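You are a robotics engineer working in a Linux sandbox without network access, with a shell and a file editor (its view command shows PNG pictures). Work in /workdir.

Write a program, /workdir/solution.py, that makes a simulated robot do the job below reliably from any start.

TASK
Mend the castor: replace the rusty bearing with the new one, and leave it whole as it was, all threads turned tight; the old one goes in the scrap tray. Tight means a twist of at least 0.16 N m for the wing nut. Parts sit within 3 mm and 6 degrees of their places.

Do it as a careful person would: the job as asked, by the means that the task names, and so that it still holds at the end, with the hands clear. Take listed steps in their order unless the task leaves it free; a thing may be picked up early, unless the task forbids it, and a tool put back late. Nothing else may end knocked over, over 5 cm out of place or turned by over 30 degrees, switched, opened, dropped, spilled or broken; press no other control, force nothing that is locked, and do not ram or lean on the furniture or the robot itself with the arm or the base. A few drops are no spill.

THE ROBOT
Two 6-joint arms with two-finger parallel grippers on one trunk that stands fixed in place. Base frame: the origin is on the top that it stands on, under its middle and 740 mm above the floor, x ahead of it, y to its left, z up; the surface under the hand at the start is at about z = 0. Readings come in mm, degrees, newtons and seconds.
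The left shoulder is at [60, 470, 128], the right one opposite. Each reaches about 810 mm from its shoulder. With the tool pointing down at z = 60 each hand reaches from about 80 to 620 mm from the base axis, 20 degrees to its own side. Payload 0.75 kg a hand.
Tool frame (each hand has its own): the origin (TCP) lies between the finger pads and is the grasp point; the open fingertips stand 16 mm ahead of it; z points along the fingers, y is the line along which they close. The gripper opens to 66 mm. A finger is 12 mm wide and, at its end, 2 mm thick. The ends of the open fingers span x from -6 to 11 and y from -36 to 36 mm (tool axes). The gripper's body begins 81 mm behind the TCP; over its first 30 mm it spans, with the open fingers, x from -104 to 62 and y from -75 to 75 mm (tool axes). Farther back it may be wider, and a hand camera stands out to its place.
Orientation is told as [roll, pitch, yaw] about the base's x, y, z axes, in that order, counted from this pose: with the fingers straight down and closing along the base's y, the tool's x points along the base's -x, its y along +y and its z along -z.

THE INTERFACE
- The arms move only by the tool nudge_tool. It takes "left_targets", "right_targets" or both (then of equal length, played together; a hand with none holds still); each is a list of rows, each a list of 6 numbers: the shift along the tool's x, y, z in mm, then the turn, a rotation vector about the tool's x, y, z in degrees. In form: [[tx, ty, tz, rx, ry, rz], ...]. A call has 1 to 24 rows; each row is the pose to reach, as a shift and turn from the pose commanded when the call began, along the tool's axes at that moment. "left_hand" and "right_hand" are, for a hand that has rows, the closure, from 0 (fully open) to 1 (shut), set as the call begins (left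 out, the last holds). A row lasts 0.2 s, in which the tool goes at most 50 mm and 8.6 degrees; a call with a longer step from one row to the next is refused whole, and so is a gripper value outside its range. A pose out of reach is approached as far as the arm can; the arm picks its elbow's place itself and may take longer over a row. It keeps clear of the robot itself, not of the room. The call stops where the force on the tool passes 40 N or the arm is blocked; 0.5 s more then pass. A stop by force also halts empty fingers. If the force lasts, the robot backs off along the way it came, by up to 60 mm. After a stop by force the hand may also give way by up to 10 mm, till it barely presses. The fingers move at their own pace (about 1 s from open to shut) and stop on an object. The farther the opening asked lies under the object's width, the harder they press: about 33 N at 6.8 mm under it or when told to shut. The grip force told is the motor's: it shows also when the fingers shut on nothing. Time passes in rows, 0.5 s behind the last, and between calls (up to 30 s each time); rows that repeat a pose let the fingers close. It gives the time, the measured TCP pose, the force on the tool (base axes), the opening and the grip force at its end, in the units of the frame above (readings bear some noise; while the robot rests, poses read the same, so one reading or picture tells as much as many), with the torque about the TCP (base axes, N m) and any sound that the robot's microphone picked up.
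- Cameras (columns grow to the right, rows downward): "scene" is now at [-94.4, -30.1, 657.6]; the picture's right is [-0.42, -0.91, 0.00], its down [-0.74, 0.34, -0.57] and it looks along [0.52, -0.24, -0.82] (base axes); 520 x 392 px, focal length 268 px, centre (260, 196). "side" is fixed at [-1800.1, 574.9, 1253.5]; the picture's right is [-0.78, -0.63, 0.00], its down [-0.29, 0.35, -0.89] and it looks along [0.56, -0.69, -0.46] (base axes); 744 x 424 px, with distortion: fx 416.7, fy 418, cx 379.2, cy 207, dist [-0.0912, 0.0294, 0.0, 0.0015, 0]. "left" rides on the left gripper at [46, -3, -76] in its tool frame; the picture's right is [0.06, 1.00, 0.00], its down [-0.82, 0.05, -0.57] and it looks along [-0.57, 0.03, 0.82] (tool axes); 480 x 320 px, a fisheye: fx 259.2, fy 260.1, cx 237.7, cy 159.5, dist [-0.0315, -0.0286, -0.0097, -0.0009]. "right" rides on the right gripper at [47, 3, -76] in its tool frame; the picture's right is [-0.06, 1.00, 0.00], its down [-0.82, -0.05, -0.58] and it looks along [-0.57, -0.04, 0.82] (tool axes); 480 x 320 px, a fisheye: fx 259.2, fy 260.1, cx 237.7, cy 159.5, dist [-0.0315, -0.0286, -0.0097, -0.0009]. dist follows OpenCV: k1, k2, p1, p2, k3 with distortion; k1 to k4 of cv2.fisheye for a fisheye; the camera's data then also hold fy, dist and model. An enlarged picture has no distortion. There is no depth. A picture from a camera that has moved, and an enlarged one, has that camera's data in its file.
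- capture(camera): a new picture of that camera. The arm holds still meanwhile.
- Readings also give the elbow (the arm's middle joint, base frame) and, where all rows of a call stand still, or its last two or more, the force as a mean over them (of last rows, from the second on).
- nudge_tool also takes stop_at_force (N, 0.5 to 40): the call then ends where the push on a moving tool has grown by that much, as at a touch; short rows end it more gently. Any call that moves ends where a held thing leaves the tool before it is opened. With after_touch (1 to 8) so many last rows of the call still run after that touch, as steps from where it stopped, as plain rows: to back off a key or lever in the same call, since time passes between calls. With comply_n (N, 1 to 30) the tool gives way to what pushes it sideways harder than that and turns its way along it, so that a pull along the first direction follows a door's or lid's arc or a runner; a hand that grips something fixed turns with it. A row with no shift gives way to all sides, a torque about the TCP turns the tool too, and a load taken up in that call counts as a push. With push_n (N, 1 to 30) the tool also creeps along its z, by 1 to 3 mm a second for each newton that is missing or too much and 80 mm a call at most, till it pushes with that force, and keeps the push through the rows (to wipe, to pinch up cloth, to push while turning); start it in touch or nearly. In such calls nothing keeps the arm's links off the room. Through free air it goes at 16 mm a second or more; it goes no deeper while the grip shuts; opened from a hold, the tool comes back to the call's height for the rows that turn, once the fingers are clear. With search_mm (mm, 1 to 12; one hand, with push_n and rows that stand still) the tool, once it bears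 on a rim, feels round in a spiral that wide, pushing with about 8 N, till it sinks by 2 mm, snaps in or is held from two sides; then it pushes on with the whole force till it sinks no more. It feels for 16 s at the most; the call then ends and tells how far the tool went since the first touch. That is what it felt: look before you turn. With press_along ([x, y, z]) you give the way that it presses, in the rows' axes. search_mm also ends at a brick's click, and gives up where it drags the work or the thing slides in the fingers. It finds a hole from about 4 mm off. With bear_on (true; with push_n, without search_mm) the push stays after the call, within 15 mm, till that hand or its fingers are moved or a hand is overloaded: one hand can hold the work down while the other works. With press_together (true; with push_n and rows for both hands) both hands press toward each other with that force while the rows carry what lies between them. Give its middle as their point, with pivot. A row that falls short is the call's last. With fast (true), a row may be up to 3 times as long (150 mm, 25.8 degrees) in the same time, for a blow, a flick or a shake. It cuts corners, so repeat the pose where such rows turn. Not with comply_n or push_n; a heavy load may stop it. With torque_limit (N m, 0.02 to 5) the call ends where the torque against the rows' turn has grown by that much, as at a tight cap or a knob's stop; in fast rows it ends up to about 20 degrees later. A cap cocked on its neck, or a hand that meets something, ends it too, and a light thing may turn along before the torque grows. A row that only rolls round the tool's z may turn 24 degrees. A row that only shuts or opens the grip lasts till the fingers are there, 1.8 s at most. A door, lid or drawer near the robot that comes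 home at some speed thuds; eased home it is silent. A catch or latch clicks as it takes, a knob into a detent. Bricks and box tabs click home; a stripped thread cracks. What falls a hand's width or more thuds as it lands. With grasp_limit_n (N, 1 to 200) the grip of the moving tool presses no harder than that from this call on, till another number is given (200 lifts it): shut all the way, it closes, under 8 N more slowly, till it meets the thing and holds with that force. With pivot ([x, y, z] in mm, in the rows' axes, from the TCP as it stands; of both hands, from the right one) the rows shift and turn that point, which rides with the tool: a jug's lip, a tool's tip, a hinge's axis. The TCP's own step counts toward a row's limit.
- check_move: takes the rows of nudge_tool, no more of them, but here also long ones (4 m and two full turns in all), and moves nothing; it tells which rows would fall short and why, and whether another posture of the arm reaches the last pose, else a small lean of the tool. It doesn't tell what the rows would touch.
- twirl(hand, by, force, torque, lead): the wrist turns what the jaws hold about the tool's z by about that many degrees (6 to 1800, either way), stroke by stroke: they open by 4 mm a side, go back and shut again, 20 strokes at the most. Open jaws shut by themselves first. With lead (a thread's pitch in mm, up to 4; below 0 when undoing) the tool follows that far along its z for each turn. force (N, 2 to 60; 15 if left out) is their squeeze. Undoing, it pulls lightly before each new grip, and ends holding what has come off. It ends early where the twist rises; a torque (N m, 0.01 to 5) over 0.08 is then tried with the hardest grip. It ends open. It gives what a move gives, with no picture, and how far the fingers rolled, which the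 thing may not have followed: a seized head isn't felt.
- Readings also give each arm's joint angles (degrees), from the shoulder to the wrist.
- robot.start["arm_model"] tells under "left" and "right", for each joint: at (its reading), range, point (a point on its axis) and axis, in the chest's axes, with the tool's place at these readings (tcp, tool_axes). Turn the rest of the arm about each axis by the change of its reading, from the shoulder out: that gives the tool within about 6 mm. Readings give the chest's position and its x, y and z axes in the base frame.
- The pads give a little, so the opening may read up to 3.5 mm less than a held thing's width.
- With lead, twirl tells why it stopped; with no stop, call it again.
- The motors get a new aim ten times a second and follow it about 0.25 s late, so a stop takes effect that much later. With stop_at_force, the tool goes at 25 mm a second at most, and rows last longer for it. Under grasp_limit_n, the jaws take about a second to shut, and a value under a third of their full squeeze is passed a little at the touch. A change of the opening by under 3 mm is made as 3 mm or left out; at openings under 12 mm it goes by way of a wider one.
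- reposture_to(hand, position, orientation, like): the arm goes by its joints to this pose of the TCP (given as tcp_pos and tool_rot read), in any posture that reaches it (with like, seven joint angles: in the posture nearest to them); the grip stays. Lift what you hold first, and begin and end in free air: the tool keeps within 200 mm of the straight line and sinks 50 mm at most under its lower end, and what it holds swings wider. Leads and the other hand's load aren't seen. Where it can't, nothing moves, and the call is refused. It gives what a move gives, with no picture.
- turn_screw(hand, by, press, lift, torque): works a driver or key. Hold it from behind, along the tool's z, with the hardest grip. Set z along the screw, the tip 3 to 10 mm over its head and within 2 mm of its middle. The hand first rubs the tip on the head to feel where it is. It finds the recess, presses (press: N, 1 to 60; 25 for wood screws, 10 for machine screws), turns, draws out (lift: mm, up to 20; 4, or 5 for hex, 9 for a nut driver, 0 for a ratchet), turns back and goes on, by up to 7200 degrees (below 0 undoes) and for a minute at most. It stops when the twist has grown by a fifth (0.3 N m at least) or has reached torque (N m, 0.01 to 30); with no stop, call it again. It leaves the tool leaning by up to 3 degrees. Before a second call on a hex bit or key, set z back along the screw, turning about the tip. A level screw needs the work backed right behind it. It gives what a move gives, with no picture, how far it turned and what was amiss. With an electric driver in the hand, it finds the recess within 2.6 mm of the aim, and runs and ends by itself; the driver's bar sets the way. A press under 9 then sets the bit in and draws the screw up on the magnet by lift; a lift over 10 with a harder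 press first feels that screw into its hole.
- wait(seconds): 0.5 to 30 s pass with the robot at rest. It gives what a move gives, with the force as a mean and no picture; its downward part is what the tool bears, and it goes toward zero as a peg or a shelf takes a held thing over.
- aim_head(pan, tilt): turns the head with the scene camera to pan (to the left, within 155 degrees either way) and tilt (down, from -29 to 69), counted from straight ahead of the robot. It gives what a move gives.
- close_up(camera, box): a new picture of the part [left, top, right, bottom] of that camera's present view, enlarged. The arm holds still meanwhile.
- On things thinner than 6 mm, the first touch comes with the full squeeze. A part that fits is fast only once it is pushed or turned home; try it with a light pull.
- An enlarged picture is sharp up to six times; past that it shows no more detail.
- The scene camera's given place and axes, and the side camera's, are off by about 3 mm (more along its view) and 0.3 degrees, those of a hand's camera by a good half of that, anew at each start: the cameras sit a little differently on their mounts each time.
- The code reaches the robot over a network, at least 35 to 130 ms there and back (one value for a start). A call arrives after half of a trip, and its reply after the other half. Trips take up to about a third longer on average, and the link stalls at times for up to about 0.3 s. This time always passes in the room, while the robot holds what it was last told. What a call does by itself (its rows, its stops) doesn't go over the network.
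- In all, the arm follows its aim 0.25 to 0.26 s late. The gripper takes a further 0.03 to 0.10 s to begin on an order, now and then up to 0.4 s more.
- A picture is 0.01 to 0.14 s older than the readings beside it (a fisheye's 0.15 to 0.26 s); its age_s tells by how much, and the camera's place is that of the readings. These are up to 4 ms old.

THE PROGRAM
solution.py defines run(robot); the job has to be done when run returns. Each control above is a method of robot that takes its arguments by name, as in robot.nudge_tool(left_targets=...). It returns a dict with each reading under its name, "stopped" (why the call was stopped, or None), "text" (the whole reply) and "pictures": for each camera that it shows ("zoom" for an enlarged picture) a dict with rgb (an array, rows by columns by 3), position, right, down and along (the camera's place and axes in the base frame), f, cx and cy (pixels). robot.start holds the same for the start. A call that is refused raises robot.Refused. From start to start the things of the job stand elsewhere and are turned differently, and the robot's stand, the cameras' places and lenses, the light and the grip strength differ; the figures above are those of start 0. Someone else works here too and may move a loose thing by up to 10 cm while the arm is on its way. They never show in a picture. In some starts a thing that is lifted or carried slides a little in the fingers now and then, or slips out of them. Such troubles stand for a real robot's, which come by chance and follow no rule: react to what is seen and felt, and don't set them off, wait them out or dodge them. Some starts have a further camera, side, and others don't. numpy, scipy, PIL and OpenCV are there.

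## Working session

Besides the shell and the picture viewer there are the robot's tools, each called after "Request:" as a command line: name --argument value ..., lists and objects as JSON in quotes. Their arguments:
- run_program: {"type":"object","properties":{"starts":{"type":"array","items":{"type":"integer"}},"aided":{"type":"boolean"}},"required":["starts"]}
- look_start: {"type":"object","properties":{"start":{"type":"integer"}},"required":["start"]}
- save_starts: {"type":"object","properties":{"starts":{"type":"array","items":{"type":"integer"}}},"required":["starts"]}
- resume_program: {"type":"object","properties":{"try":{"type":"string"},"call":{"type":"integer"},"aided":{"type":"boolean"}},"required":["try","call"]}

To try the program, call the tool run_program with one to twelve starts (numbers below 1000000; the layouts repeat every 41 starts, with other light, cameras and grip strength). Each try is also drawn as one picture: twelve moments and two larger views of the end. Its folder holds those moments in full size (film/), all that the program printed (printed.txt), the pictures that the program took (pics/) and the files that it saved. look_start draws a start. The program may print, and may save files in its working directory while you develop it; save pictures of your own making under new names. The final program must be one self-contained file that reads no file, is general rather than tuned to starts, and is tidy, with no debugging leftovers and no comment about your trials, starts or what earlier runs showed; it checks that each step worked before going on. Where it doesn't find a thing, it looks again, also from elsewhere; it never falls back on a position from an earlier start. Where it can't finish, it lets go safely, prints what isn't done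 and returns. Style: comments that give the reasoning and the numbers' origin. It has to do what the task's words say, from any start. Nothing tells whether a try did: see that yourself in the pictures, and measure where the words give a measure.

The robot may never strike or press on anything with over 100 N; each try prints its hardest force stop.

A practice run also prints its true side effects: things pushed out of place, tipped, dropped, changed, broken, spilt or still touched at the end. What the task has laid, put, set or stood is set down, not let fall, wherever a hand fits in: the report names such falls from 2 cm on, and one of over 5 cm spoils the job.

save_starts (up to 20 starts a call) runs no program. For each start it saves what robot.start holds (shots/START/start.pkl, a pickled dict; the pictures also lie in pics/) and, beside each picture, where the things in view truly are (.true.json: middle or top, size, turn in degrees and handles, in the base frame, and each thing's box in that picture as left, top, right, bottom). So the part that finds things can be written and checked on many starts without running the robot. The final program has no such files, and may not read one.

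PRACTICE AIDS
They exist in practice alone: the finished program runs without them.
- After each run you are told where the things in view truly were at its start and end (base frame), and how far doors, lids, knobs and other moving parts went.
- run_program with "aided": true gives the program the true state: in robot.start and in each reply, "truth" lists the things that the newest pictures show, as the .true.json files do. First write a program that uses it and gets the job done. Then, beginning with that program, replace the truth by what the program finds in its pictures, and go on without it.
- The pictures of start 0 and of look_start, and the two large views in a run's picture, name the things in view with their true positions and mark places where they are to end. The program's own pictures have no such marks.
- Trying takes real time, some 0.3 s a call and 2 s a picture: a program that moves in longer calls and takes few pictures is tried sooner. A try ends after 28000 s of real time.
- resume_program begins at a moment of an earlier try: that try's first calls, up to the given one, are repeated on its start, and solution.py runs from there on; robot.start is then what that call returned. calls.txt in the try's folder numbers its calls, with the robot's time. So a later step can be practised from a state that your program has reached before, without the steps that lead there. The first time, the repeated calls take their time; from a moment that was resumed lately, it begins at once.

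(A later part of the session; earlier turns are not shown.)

Request:
run_program --starts '[230,231,233,234,237,238,239,240,241,243,244,245]' --aided true

```text
start 230: the program ran to its end; ended at 1157 s after 701 calls; force stops 0; side effects: none; picture: runs/081_start230/film.png
truly, at the start (base frame, mm): new bearing middle [224.0, 113.0, 5.0], turned 144.0 degrees; top race middle [350.0, 70.0, 141.0], turned -90.0 degrees; dust cover middle [350.0, 70.0, 151.0], turned -90.0 degrees; steel sleeve middle [350.0, 70.0, 172.0], turned -90.0 degrees; red bumper middle [350.0, 70.0, 168.0], turned -90.0 degrees; thick washer middle [350.0, 70.0, 190.0], turned -90.0 degrees; wing nut middle [350.0, 70.0, 206.0], turned -90.0 degrees; rusty bearing middle [350.0, 70.0, 133.0], turned -90.0 degrees; castor scrap top [196.0, -149.0, 4.0], turned -92.0 degrees; letter o tile middle [320.0, 515.0, 29.0], turned -90.0 degrees; rupee tile middle [235.0, 515.0, 29.0], turned -90.0 degrees; figure nine tile middle [320.0, 585.0, 29.0], turned -90.0 degrees; letter y tile middle [235.0, 585.0, 29.0], turned -90.0 degrees; figure one tile middle [405.0, 585.0, 29.0], turned -90.0 degrees; tile stand middle [320.0, 585.0, 8.0], turned -90.0 degrees; letter i tile middle [320.0, 655.0, 29.0], turned -90.0 degrees
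truly, at the end (base frame, mm): new bearing middle [350.0, 69.0, 133.0], turned 155.0 degrees; top race middle [350.0, 70.0, 141.0], turned -93.0 degrees; dust cover middle [350.0, 71.0, 151.0], turned -78.0 degrees; red bumper middle [350.0, 71.0, 168.0], turned -90.0 degrees; thick washer middle [349.0, 70.0, 190.0], turned -91.0 degrees; wing nut middle [350.0, 70.0, 206.0], turned 126.0 degrees; rusty bearing middle [190.0, -148.0, 9.0], turned 176.0 degrees; castor scrap top [188.0, -144.0, 4.0], turned -93.0 degrees; rupee tile middle [235.0, 515.0, 29.0], turned -90.0 degrees; letter o tile middle [320.0, 515.0, 29.0], turned -90.0 degrees; letter y tile middle [235.0, 585.0, 29.0], turned -90.0 degrees; figure nine tile middle [320.0, 585.0, 29.0], turned -90.0 degrees; leaflet middle [512.0, -315.0, 133.0], turned -109.0 degrees; tile stand middle [320.0, 585.0, 8.0], turned -90.0 degrees; figure one tile middle [405.0, 585.0, 29.0], turned -90.0 degrees; scrap tray middle [188.0, -144.0, 14.0], turned -93.0 degrees
The castor is mended, and the rusty bearing lies in the scrap tray.
left [] calls 701 pics 123 real 1175 cpu 55

start 231: the program ran to its end; ended at 1406 s after 833 calls; force stops 0; side effects: none; picture: runs/081_start231/film.png
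truly, at the start (base frame, mm): new bearing middle [206.0, 17.0, 5.0], turned 40.0 degrees; top race middle [350.0, 70.0, 141.0], turned -90.0 degrees; dust cover middle [350.0, 70.0, 151.0], turned -90.0 degrees; red bumper middle [350.0, 70.0, 168.0], turned -90.0 degrees; thick washer middle [350.0, 70.0, 190.0], turned -90.0 degrees; wing nut middle [350.0, 70.0, 206.0], turned -90.0 degrees; rusty bearing middle [350.0, 70.0, 133.0], turned -90.0 degrees; castor scrap top [330.0, -230.0, 4.0], turned -90.0 degrees; valve ball middle [410.0, -650.0, 44.0], turned -90.0 degrees; green pump head middle [277.0, -660.0, 14.0], turned -90.0 degrees; pump spring middle [410.0, -705.0, 34.0], turned -90.0 degrees; scrap tray middle [330.0, -230.0, 14.0], turned -90.0 degrees; screw collar middle [290.0, -745.0, 14.0], turned -90.0 degrees; draining block middle [410.0, -735.0, 20.0], turned -90.0 degrees; pump plunger middle [410.0, -760.0, 41.0], turned -90.0 degrees
truly, at the end (base frame, mm): new bearing middle [350.0, 69.0, 133.0], turned 54.0 degrees; top race middle [350.0, 71.0, 141.0], turned -98.0 degrees; dust cover middle [350.0, 70.0, 151.0], turned -95.0 degrees; steel sleeve middle [350.0, 70.0, 172.0], turned -76.0 degrees; red bumper middle [349.0, 70.0, 168.0], turned -90.0 degrees; thick washer middle [350.0, 71.0, 190.0], turned -89.0 degrees; wing nut middle [350.0, 70.0, 206.0], turned 124.0 degrees; rusty bearing middle [334.0, -229.0, 9.0], turned 147.0 degrees; castor scrap top [334.0, -230.0, 4.0], turned -90.0 degrees; rupee tile middle [235.0, 515.0, 29.0], turned -90.0 degrees; letter o tile middle [320.0, 515.0, 29.0], turned -90.0 degrees; letter y tile middle [235.0, 585.0, 29.0], turned -90.0 degrees; scrap tray middle [334.0, -230.0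, 14.0], turned -90.0 degrees; figure nine tile middle [320.0, 585.0, 29.0], turned -90.0 degrees; tile stand middle [320.0, 585.0, 8.0], turned -90.0 degrees; figure one tile middle [405.0, 585.0, 29.0], turned -90.0 degrees
Putting the steel sleeve on the castor: the steel sleeve has left the fingers
Putting the steel sleeve on the castor: the steel sleeve isn't where it lay
Putting the steel sleeve on the castor: the steel sleeve has left the fingers
The castor is mended, and the rusty bearing lies in the scrap tray.
left [] calls 833 pics 182 real 1439 cpu 94

start 233: the program ran to its end; ended at 1122 s after 677 calls; force stops 0; side effects: none; picture: runs/081_start233/film.png
truly, at the start (base frame, mm): new bearing middle [295.0, -66.0, 5.0], turned 89.0 degrees; top race middle [400.0, 70.0, 141.0], turned -90.0 degrees; dust cover middle [400.0, 70.0, 151.0], turned -90.0 degrees; steel sleeve middle [400.0, 70.0, 172.0], turned -90.0 degrees; red bumper middle [400.0, 70.0, 168.0], turned -90.0 degrees; thick washer middle [400.0, 70.0, 190.0], turned -90.0 degrees; wing nut middle [400.0, 70.0, 206.0], turned -90.0 degrees; rusty bearing middle [400.0, 70.0, 133.0], turned -90.0 degrees; castor scrap top [380.0, -230.0, 4.0], turned -90.0 degrees; green pump head middle [327.0, -660.0, 14.0], turned -90.0 degrees; valve ball middle [460.0, -650.0, 44.0], turned -90.0 degrees; scrap tray middle [380.0, -230.0, 14.0], turned -90.0 degrees; pump spring middle [460.0, -705.0, 34.0], turned -90.0 degrees; screw collar middle [340.0, -745.0, 14.0], turned -90.0 degrees; leaflet middle [609.0, -289.0, 133.0], turned -81.0 degrees; draining block middle [460.0, -735.0, 20.0], turned -90.0 degrees
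truly, at the end (base frame, mm): new bearing middle [400.0, 69.0, 133.0], turned 116.0 degrees; top race middle [400.0, 71.0, 141.0], turned -92.0 degrees; dust cover middle [400.0, 70.0, 151.0], turned -92.0 degrees; red bumper middle [399.0, 71.0, 168.0], turned -91.0 degrees; thick washer middle [400.0, 71.0, 190.0], turned -84.0 degrees; wing nut middle [400.0, 70.0, 206.0], turned -49.0 degrees; rusty bearing middle [372.0, -228.0, 9.0], turned 174.0 degrees; castor scrap top [373.0, -228.0, 4.0], turned -90.0 degrees; rupee tile middle [285.0, 515.0, 29.0], turned -90.0 degrees; letter o tile middle [370.0, 515.0, 29.0], turned -90.0 degrees; letter y tile middle [285.0, 585.0, 29.0], turned -90.0 degrees; scrap tray middle [373.0, -228.0, 14.0], turned -90.0 degrees; figure nine tile middle [370.0, 585.0, 29.0], turned -90.0 degrees; tile stand middle [370.0, 585.0, 8.0], turned -90.0 degrees; letter p tile middle [285.0, 655.0, 29.0], turned -90.0 degrees; figure one tile middle [455.0, 585.0, 29.0], turned -90.0 degrees
Putting the rusty bearing in the scrap tray: the rusty bearing isn't under the hand
The castor is mended, and the rusty bearing lies in the scrap tray.
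left [] calls 677 pics 130 real 1161 cpu 92

start 234: the program ran to its end; ended at 1263 s after 770 calls; force stops 0; side effects: none; picture: runs/081_start234/film.png
truly, at the start (base frame, mm): new bearing middle [170.0, -83.0, 5.0], turned -152.0 degrees; top race middle [300.0, 20.0, 141.0], turned -90.0 degrees; dust cover middle [300.0, 20.0, 151.0], turned -90.0 degrees; steel sleeve middle [300.0, 20.0, 172.0], turned -90.0 degrees; red bumper middle [300.0, 20.0, 168.0], turned -90.0 degrees; thick washer middle [300.0, 20.0, 190.0], turned -90.0 degrees; wing nut middle [300.0, 20.0, 206.0], turned -90.0 degrees; rusty bearing middle [300.0, 20.0, 133.0], turned -90.0 degrees; castor scrap top [280.0, -280.0, 4.0], turned -90.0 degrees; letter o tile middle [270.0, 465.0, 29.0], turned -90.0 degrees; figure nine tile middle [270.0, 535.0, 29.0], turned -90.0 degrees; figure one tile middle [355.0, 535.0, 29.0], turned -90.0 degrees; leaflet middle [494.0, -266.0, 133.0], turned -89.0 degrees; rupee tile middle [185.0, 465.0, 29.0], turned -90.0 degrees; letter y tile middle [185.0, 535.0, 29.0], turned -90.0 degrees; letter i tile middle [270.0, 605.0, 29.0], turned -90.0 degrees
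truly, at the end (base frame, mm): new bearing middle [300.0, 19.0, 133.0], turned -132.0 degrees; top race middle [300.0, 21.0, 141.0], turned -91.0 degrees; dust cover middle [300.0, 20.0, 151.0], turned -74.0 degrees; steel sleeve middle [300.0, 20.0, 172.0], turned -37.0 degrees; red bumper middle [299.0, 20.0, 168.0], turned -94.0 degrees; thick washer middle [300.0, 21.0, 190.0], turned -92.0 degrees; wing nut middle [300.0, 20.0, 206.0], turned 119.0 degrees; rusty bearing middle [283.0, -278.0, 9.0], turned 137.0 degrees; castor scrap top [280.0, -280.0, 4.0], turned -90.0 degrees; letter o tile middle [270.0, 465.0, 29.0], turned -90.0 degrees; rupee tile middle [185.0, 465.0, 29.0], turned -90.0 degrees; scrap tray middle [280.0, -280.0, 14.0], turned -90.0 degrees; figure nine tile middle [270.0, 535.0, 29.0], turned -90.0 degrees; letter y tile middle [185.0, 535.0, 29.0], turned -90.0 degrees; tile stand middle [270.0, 535.0, 8.0], turned -90.0 degrees; figure one tile middle [355.0, 535.0, 29.0], turned -90.0 degrees
Putting the top race aside: the top race has left the fingers
Putting the new bearing on the castor: the new bearing has moved
Putting the steel sleeve on the castor: the steel sleeve has left the fingers
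The castor is mended, and the rusty bearing lies in the scrap tray.
left [] calls 770 pics 147 real 1279 cpu 59

start 237: the program ran to its end; ended at 1064 s after 646 calls; force stops 0; side effects: none; picture: runs/081_start237/film.png
truly, at the start (base frame, mm): new bearing middle [273.0, -2.0, 5.0], turned 10.0 degrees; top race middle [400.0, 70.0, 141.0], turned -90.0 degrees; dust cover middle [400.0, 70.0, 151.0], turned -90.0 degrees; steel sleeve middle [400.0, 70.0, 172.0], turned -90.0 degrees; red bumper middle [400.0, 70.0, 168.0], turned -90.0 degrees; thick washer middle [400.0, 70.0, 190.0], turned -90.0 degrees; wing nut middle [400.0, 70.0, 206.0], turned -90.0 degrees; rusty bearing middle [400.0, 70.0, 133.0], turned -90.0 degrees; castor scrap top [262.0, -145.0, 4.0], turned 1.0 degrees; green pump head middle [327.0, -660.0, 14.0], turned -90.0 degrees; valve ball middle [460.0, -650.0, 44.0], turned -90.0 degrees; pump spring middle [460.0, -705.0, 34.0], turned -90.0 degrees; screw collar middle [340.0, -745.0, 14.0], turned -90.0 degrees; draining block middle [460.0, -735.0, 20.0], turned -90.0 degrees; pump plunger middle [460.0, -760.0, 41.0], turned -90.0 degrees
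truly, at the end (base frame, mm): new bearing middle [400.0, 69.0, 133.0], turned 23.0 degrees; dust cover middle [400.0, 70.0, 151.0], turned -94.0 degrees; red bumper middle [401.0, 70.0, 168.0], turned -95.0 degrees; thick washer middle [399.0, 70.0, 190.0], turned -87.0 degrees; wing nut middle [400.0, 70.0, 206.0], turned 126.0 degrees; rusty bearing middle [258.0, -142.0, 9.0], turned -179.0 degrees; castor scrap top [257.0, -141.0, 4.0], turned 0.0 degrees; rupee tile middle [285.0, 515.0, 29.0], turned -90.0 degrees; letter o tile middle [370.0, 515.0, 29.0], turned -90.0 degrees; letter y tile middle [285.0, 585.0, 29.0], turned -90.0 degrees; figure nine tile middle [370.0, 585.0, 29.0], turned -90.0 degrees; scrap tray middle [257.0, -141.0, 14.0], turned 0.0 degrees; tile stand middle [370.0, 585.0, 8.0], turned -90.0 degrees; letter p tile middle [285.0, 655.0, 29.0], turned -90.0 degrees; figure one tile middle [455.0, 585.0, 29.0], turned -90.0 degrees; letter i tile middle [370.0, 655.0, 29.0], turned -90.0 degrees
The castor is mended, and the rusty bearing lies in the scrap tray.
left [] calls 646 pics 120 real 1165 cpu 66

start 238: the program ran to its end; ended at 1141 s after 706 calls; force stops 0; side effects: none; picture: runs/081_start238/film.png
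truly, at the start (base frame, mm): new bearing middle [217.0, -128.0, 5.0], turned 154.0 degrees; top race middle [350.0, -30.0, 141.0], turned -90.0 degrees; dust cover middle [350.0, -30.0, 151.0], turned -90.0 degrees; red bumper middle [350.0, -30.0, 168.0], turned -90.0 degrees; thick washer middle [350.0, -30.0, 190.0], turned -90.0 degrees; wing nut middle [350.0, -30.0, 206.0], turned -90.0 degrees; rusty bearing middle [350.0, -30.0, 133.0], turned -90.0 degrees; castor scrap top [280.0, -271.0, 4.0], turned -34.0 degrees; figure nine tile middle [320.0, 485.0, 29.0], turned -90.0 degrees; letter o tile middle [320.0, 415.0, 29.0], turned -90.0 degrees; letter y tile middle [235.0, 485.0, 29.0], turned -90.0 degrees; letter i tile middle [320.0, 555.0, 29.0], turned -90.0 degrees; rupee tile middle [235.0, 415.0, 29.0], turned -90.0 degrees; figure one tile middle [405.0, 485.0, 29.0], turned -90.0 degrees; letter p tile middle [235.0, 555.0, 29.0], turned -90.0 degrees; tile stand middle [320.0, 485.0, 8.0], turned -90.0 degrees
truly, at the end (base frame, mm): new bearing middle [351.0, -29.0, 133.0], turned 146.0 degrees; top race middle [350.0, -31.0, 141.0], turned -91.0 degrees; dust cover middle [350.0, -29.0, 151.0], turned -102.0 degrees; red bumper middle [349.0, -30.0, 168.0], turned -91.0 degrees; thick washer middle [349.0, -30.0, 190.0], turned -87.0 degrees; wing nut middle [350.0, -30.0, 206.0], turned 56.0 degrees; rusty bearing middle [281.0, -269.0, 9.0], turned -33.0 degrees; castor scrap top [275.0, -268.0, 4.0], turned -34.0 degrees; rupee tile middle [235.0, 415.0, 29.0], turned -90.0 degrees; letter o tile middle [320.0, 415.0, 29.0], turned -90.0 degrees; letter y tile middle [235.0, 485.0, 29.0], turned -90.0 degrees; figure nine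 tile middle [320.0, 485.0, 29.0], turned -90.0 degrees; scrap tray middle [275.0, -268.0, 14.0], turned -34.0 degrees; tile stand middle [320.0, 485.0, 8.0], turned -90.0 degrees; letter p tile middle [235.0, 555.0, 29.0], turned -90.0 degrees; letter i tile middle [320.0, 555.0, 29.0], turned -90.0 degrees
The castor is mended, and the rusty bearing lies in the scrap tray.
left [] calls 706 pics 123 real 1105 cpu 60

start 239: the program ran to its end; ended at 1106 s after 680 calls; force stops 0; side effects: none; picture: runs/081_start239/film.png
truly, at the start (base frame, mm): new bearing middle [199.0, -21.0, 5.0], turned -154.0 degrees; top race middle [350.0, 70.0, 141.0], turned -90.0 degrees; dust cover middle [350.0, 70.0, 151.0], turned -90.0 degrees; steel sleeve middle [350.0, 70.0, 172.0], turned -90.0 degrees; red bumper middle [350.0, 70.0, 168.0], turned -90.0 degrees; thick washer middle [350.0, 70.0, 190.0], turned -90.0 degrees; wing nut middle [350.0, 70.0, 206.0], turned -90.0 degrees; rusty bearing middle [350.0, 70.0, 133.0], turned -90.0 degrees; castor scrap top [330.0, -230.0, 4.0], turned -90.0 degrees; letter o tile middle [320.0, 515.0, 29.0], turned -90.0 degrees; rupee tile middle [235.0, 515.0, 29.0], turned -90.0 degrees; figure nine tile middle [320.0, 585.0, 29.0], turned -90.0 degrees; letter y tile middle [235.0, 585.0, 29.0], turned -90.0 degrees; figure one tile middle [405.0, 585.0, 29.0], turned -90.0 degrees; tile stand middle [320.0, 585.0, 8.0], turned -90.0 degrees; letter i tile middle [320.0, 655.0, 29.0], turned -90.0 degrees
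truly, at the end (base frame, mm): new bearing middle [350.0, 70.0, 133.0], turned -131.0 degrees; top race middle [350.0, 71.0, 142.0], turned -91.0 degrees; dust cover middle [350.0, 71.0, 152.0], turned -90.0 degrees; steel sleeve middle [350.0, 70.0, 172.0], turned -81.0 degrees; red bumper middle [350.0, 70.0, 168.0], turned -90.0 degrees; thick washer middle [350.0, 71.0, 191.0], turned -92.0 degrees; wing nut middle [350.0, 70.0, 206.0], turned 122.0 degrees; rusty bearing middle [333.0, -228.0, 9.0], turned 134.0 degrees; castor scrap top [335.0, -232.0, 4.0], turned -90.0 degrees; rupee tile middle [235.0, 515.0, 29.0], turned -90.0 degrees; letter o tile middle [320.0, 515.0, 29.0], turned -90.0 degrees; letter y tile middle [235.0, 585.0, 29.0], turned -90.0 degrees; scrap tray middle [335.0, -232.0, 14.0], turned -90.0 degrees; figure nine tile middle [320.0, 585.0, 29.0], turned -90.0 degrees; tile stand middle [320.0, 585.0, 8.0], turned -90.0 degrees; figure one tile middle [405.0, 585.0, 29.0], turned -90.0 degrees
Putting the steel sleeve on the castor: the steel sleeve has left the fingers
The castor is mended, and the rusty bearing lies in the scrap tray.
left [] calls 680 pics 124 real 1086 cpu 57

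start 240: the program ran to its end; ended at 1132 s after 723 calls; force stops 0; side effects: none; picture: runs/081_start240/film.png
truly, at the start (base frame, mm): new bearing middle [434.0, -119.0, 5.0], turned -35.0 degrees; top race middle [400.0, 70.0, 141.0], turned -90.0 degrees; dust cover middle [400.0, 70.0, 151.0], turned -90.0 degrees; steel sleeve middle [400.0, 70.0, 172.0], turned -90.0 degrees; red bumper middle [400.0, 70.0, 168.0], turned -90.0 degrees; thick washer middle [400.0, 70.0, 190.0], turned -90.0 degrees; wing nut middle [400.0, 70.0, 206.0], turned -90.0 degrees; rusty bearing middle [400.0, 70.0, 133.0], turned -90.0 degrees; castor scrap top [380.0, -230.0, 4.0], turned -90.0 degrees; rupee tile middle [285.0, 515.0, 29.0], turned -90.0 degrees; letter o tile middle [370.0, 515.0, 29.0], turned -90.0 degrees; letter y tile middle [285.0, 585.0, 29.0], turned -90.0 degrees; figure nine tile middle [370.0, 585.0, 29.0], turned -90.0 degrees; tile stand middle [370.0, 585.0, 8.0], turned -90.0 degrees; letter p tile middle [285.0, 655.0, 29.0], turned -90.0 degrees; figure one tile middle [455.0, 585.0, 29.0], turned -90.0 degrees
truly, at the end (base frame, mm): new bearing middle [401.0, 70.0, 133.0], turned 26.0 degrees; top race middle [399.0, 71.0, 141.0], turned -94.0 degrees; dust cover middle [399.0, 70.0, 151.0], turned -91.0 degrees; steel sleeve middle [400.0, 71.0, 172.0], turned -91.0 degrees; red bumper middle [399.0, 71.0, 168.0], turned -92.0 degrees; thick washer middle [399.0, 70.0, 190.0], turned -86.0 degrees; wing nut middle [400.0, 70.0, 206.0], turned -51.0 degrees; rusty bearing middle [369.0, -228.0, 9.0], turned 177.0 degrees; castor scrap top [373.0, -229.0, 4.0], turned -90.0 degrees; rupee tile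 middle [285.0, 515.0, 29.0], turned -90.0 degrees; letter o tile middle [370.0, 515.0, 29.0], turned -90.0 degrees; letter y tile middle [285.0, 585.0, 29.0], turned -90.0 degrees; scrap tray middle [373.0, -229.0, 14.0], turned -90.0 degrees; figure nine tile middle [370.0, 585.0, 29.0], turned -90.0 degrees; tile stand middle [370.0, 585.0, 8.0], turned -90.0 degrees; letter p tile middle [285.0, 655.0, 29.0], turned -90.0 degrees
The castor is mended, and the rusty bearing lies in the scrap tray.
left [] calls 723 pics 132 real 1105 cpu 53

start 241: the program ran to its end; ended at 1150 s after 700 calls; force stops 0; side effects: none; picture: runs/081_start241/film.png
truly, at the start (base frame, mm): new bearing middle [190.0, -96.0, 5.0], turned -14.0 degrees; top race middle [300.0, 70.0, 141.0], turned -90.0 degrees; dust cover middle [300.0, 70.0, 151.0], turned -90.0 degrees; steel sleeve middle [300.0, 70.0, 172.0], turned -90.0 degrees; red bumper middle [300.0, 70.0, 168.0], turned -90.0 degrees; thick washer middle [300.0, 70.0, 190.0], turned -90.0 degrees; wing nut middle [300.0, 70.0, 206.0], turned -90.0 degrees; rusty bearing middle [300.0, 70.0, 133.0], turned -90.0 degrees; castor scrap top [280.0, -230.0, 4.0], turned -90.0 degrees; letter o tile middle [270.0, 515.0, 29.0], turned -90.0 degrees; figure nine tile middle [270.0, 585.0, 29.0], turned -90.0 degrees; rupee tile middle [185.0, 515.0, 29.0], turned -90.0 degrees; figure one tile middle [355.0, 585.0, 29.0], turned -90.0 degrees; letter y tile middle [185.0, 585.0, 29.0], turned -90.0 degrees; tile stand middle [270.0, 585.0, 8.0], turned -90.0 degrees; valve ball middle [360.0, -650.0, 44.0], turned -90.0 degrees
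truly, at the end (base frame, mm): new bearing middle [300.0, 69.0, 133.0], turned 13.0 degrees; top race middle [300.0, 70.0, 141.0], turned -76.0 degrees; dust cover middle [300.0, 70.0, 151.0], turned -86.0 degrees; steel sleeve middle [300.0, 69.0, 172.0], turned -82.0 degrees; red bumper middle [300.0, 69.0, 168.0], turned -91.0 degrees; thick washer middle [299.0, 70.0, 190.0], turned -95.0 degrees; wing nut middle [300.0, 70.0, 206.0], turned 118.0 degrees; rusty bearing middle [271.0, -234.0, 9.0], turned 114.0 degrees; castor scrap top [273.0, -230.0, 4.0], turned -90.0 degrees; letter o tile middle [270.0, 515.0, 29.0], turned -90.0 degrees; rupee tile middle [185.0, 515.0, 29.0], turned -90.0 degrees; scrap tray middle [273.0, -230.0, 14.0], turned -90.0 degrees; leaflet middle [488.0, -300.0, 133.0], turned -91.0 degrees; figure nine tile middle [270.0, 585.0, 29.0], turned -90.0 degrees; letter y tile middle [185.0, 585.0, 29.0], turned -90.0 degrees; figure one tile middle [355.0, 585.0, 29.0], turned -90.0 degrees
Putting the wing nut on the castor: the wing nut has left the fingers
The castor is mended, and the rusty bearing lies in the scrap tray.
left [] calls 700 pics 126 real 1116 cpu 56

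start 243: the program ran to its end; ended at 1200 s after 710 calls; force stops 0; side effects: none; picture: runs/081_start243/film.png
truly, at the start (base frame, mm): new bearing middle [375.0, -115.0, 5.0], turned -116.0 degrees; top race middle [350.0, 70.0, 141.0], turned -90.0 degrees; dust cover middle [350.0, 70.0, 151.0], turned -90.0 degrees; steel sleeve middle [350.0, 70.0, 172.0], turned -90.0 degrees; red bumper middle [350.0, 70.0, 168.0], turned -90.0 degrees; thick washer middle [350.0, 70.0, 190.0], turned -90.0 degrees; wing nut middle [350.0, 70.0, 206.0], turned -90.0 degrees; rusty bearing middle [350.0, 70.0, 133.0], turned -90.0 degrees; castor scrap top [239.0, -205.0, 4.0], turned -104.0 degrees; letter o tile middle [320.0, 515.0, 29.0], turned -90.0 degrees; rupee tile middle [235.0, 515.0, 29.0], turned -90.0 degrees; figure nine tile middle [320.0, 585.0, 29.0], turned -90.0 degrees; letter y tile middle [235.0, 585.0, 29.0], turned -90.0 degrees; figure one tile middle [405.0, 585.0, 29.0], turned -90.0 degrees; tile stand middle [320.0, 585.0, 8.0], turned -90.0 degrees; letter i tile middle [320.0, 655.0, 29.0], turned -90.0 degrees
truly, at the end (base frame, mm): new bearing middle [351.0, 70.0, 133.0], turned -45.0 degrees; top race middle [350.0, 70.0, 141.0], turned -91.0 degrees; dust cover middle [350.0, 70.0, 151.0], turned -88.0 degrees; steel sleeve middle [350.0, 69.0, 172.0], turned -96.0 degrees; red bumper middle [350.0, 69.0, 168.0], turned -97.0 degrees; thick washer middle [349.0, 71.0, 190.0], turned -94.0 degrees; wing nut middle [350.0, 70.0, 206.0], turned 118.0 degrees; rusty bearing middle [238.0, -205.0, 9.0], turned -164.0 degrees; castor scrap top [239.0, -205.0, 4.0], turned -104.0 degrees; rupee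 tile middle [235.0, 515.0, 29.0], turned -90.0 degrees; letter o tile middle [320.0, 515.0, 29.0], turned -90.0 degrees; letter y tile middle [235.0, 585.0, 29.0], turned -90.0 degrees; scrap tray middle [239.0, -205.0, 14.0], turned -104.0 degrees; figure nine tile middle [320.0, 585.0, 29.0], turned -90.0 degrees; tile stand middle [320.0, 585.0, 8.0], turned -90.0 degrees; figure one tile middle [405.0, 585.0, 29.0], turned -90.0 degrees
The castor is mended, and the rusty bearing lies in the scrap tray.
left [] calls 710 pics 126 real 1181 cpu 50

start 244: the program ran to its end; ended at 1208 s after 691 calls; force stops 0; side effects: none; picture: runs/081_start244/film.png
truly, at the start (base frame, mm): new bearing middle [162.0, -35.0, 5.0], turned 15.0 degrees; top race middle [350.0, 70.0, 141.0], turned -90.0 degrees; dust cover middle [350.0, 70.0, 151.0], turned -90.0 degrees; steel sleeve middle [350.0, 70.0, 172.0], turned -90.0 degrees; red bumper middle [350.0, 70.0, 168.0], turned -90.0 degrees; thick washer middle [350.0, 70.0, 190.0], turned -90.0 degrees; wing nut middle [350.0, 70.0, 206.0], turned -90.0 degrees; rusty bearing middle [350.0, 70.0, 133.0], turned -90.0 degrees; castor scrap top [330.0, -230.0, 4.0], turned -90.0 degrees; valve ball middle [410.0, -650.0, 44.0], turned -90.0 degrees; green pump head middle [277.0, -660.0, 14.0], turned -90.0 degrees; pump spring middle [410.0, -705.0, 34.0], turned -90.0 degrees; scrap tray middle [330.0, -230.0, 14.0], turned -90.0 degrees; screw collar middle [290.0, -745.0, 14.0], turned -90.0 degrees; draining block middle [410.0, -735.0, 20.0], turned -90.0 degrees; pump plunger middle [410.0, -760.0, 41.0], turned -90.0 degrees
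truly, at the end (base frame, mm): new bearing middle [350.0, 69.0, 133.0], turned 48.0 degrees; top race middle [350.0, 71.0, 141.0], turned -90.0 degrees; dust cover middle [349.0, 70.0, 151.0], turned -68.0 degrees; red bumper middle [349.0, 70.0, 168.0], turned -90.0 degrees; thick washer middle [349.0, 70.0, 190.0], turned -89.0 degrees; wing nut middle [350.0, 70.0, 206.0], turned 109.0 degrees; rusty bearing middle [319.0, -231.0, 9.0], turned 145.0 degrees; castor scrap top [323.0, -230.0, 4.0], turned -90.0 degrees; rupee tile middle [235.0, 515.0, 29.0], turned -90.0 degrees; letter o tile middle [320.0, 515.0, 29.0], turned -90.0 degrees; letter y tile middle [235.0, 585.0, 29.0], turned -90.0 degrees; scrap tray middle [323.0, -230.0, 14.0], turned -90.0 degrees; figure nine tile middle [320.0, 585.0, 29.0], turned -90.0 degrees; tile stand middle [320.0, 585.0, 8.0], turned -90.0 degrees; figure one tile middle [405.0, 585.0, 29.0], turned -90.0 degrees; letter p tile middle [235.0, 655.0, 29.0], turned -90.0 degrees
Putting the rusty bearing in the scrap tray: the rusty bearing has moved
The castor is mended, and the rusty bearing lies in the scrap tray.
left [] calls 691 pics 123 real 1213 cpu 64

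start 245: the program ran to its end; ended at 1257 s after 737 calls; force stops 0; side effects: none; picture: runs/081_start245/film.png
truly, at the start (base frame, mm): new bearing middle [48.0, -116.0, 5.0], turned 149.0 degrees; top race middle [300.0, 20.0, 141.0], turned -90.0 degrees; dust cover middle [300.0, 20.0, 151.0], turned -90.0 degrees; red bumper middle [300.0, 20.0, 168.0], turned -90.0 degrees; thick washer middle [300.0, 20.0, 190.0], turned -90.0 degrees; wing nut middle [300.0, 20.0, 206.0], turned -90.0 degrees; rusty bearing middle [300.0, 20.0, 133.0], turned -90.0 degrees; castor scrap top [280.0, -280.0, 4.0], turned -90.0 degrees; letter o tile middle [270.0, 465.0, 29.0], turned -90.0 degrees; figure nine tile middle [270.0, 535.0, 29.0], turned -90.0 degrees; figure one tile middle [355.0, 535.0, 29.0], turned -90.0 degrees; leaflet middle [505.0, -167.0, 133.0], turned -85.0 degrees; rupee tile middle [185.0, 465.0, 29.0], turned -90.0 degrees; letter y tile middle [185.0, 535.0, 29.0], turned -90.0 degrees; letter i tile middle [270.0, 605.0, 29.0], turned -90.0 degrees; tile stand middle [270.0, 535.0, 8.0], turned -90.0 degrees
truly, at the end (base frame, mm): new bearing middle [300.0, 19.0, 133.0], turned -169.0 degrees; top race middle [300.0, 20.0, 141.0], turned -81.0 degrees; dust cover middle [300.0, 21.0, 151.0], turned -81.0 degrees; red bumper middle [299.0, 20.0, 168.0], turned -84.0 degrees; thick washer middle [300.0, 21.0, 190.0], turned -96.0 degrees; wing nut middle [300.0, 20.0, 206.0], turned -96.0 degrees; rusty bearing middle [276.0, -279.0, 9.0], turned -168.0 degrees; castor scrap top [280.0, -280.0, 4.0], turned -90.0 degrees; letter o tile middle [270.0, 465.0, 29.0], turned -90.0 degrees; rupee tile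 middle [185.0, 465.0, 29.0], turned -90.0 degrees; figure nine tile middle [270.0, 535.0, 29.0], turned -90.0 degrees; letter y tile middle [185.0, 535.0, 29.0], turned -90.0 degrees; scrap tray middle [280.0, -280.0, 14.0], turned -90.0 degrees; tile stand middle [270.0, 535.0, 8.0], turned -90.0 degrees; figure one tile middle [355.0, 535.0, 29.0], turned -90.0 degrees; letter i tile middle [270.0, 605.0, 29.0], turned -90.0 degrees
Putting the new bearing on the castor: the new bearing isn't where it lay
The castor is mended, and the rusty bearing lies in the scrap tray.
left [] calls 737 pics 129 real 1211 cpu 52
```

```bash
cd /workdir; ls; wc -l src/*; cat dev/mk.sh; ls runs | tail -15; diff -r src dev/src_bak7 && echo same
```

```text
dev
mont.py
pics
runs
shots
solution.py
src
start0
t1.py
   384 src/a_core.py
   111 src/b_parts.py
   330 src/c_arm.py
   170 src/d_room.py
   276 src/e_find.py
   815 src/f_job.py
  2086 total
#!/bin/sh
# mk.sh [RUN CALL] [extra.py]
cd /workdir; cat src/*.py dev/hooks.py dev/full.py > solution.py
if [ -n "$2" ]; then echo "RESUME=('$1',$2)" >> solution.py; [ -n "$3" ] && cat dev/$3 >> solution.py; else echo "RESUME=None" >> solution.py; [ -n "$1" ] && cat dev/$1 >> solution.py; fi
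python -c "import runpy; runpy.run_path('solution.py')['run']" && python -m pyflakes solution.py 2>/dev/null | head -5
078_start225
079_start225
080_start225
081_start230
081_start231
081_start233
081_start234
081_start237
081_start238
081_start239
081_start240
081_start241
081_start243
081_start244
081_start245
same
```

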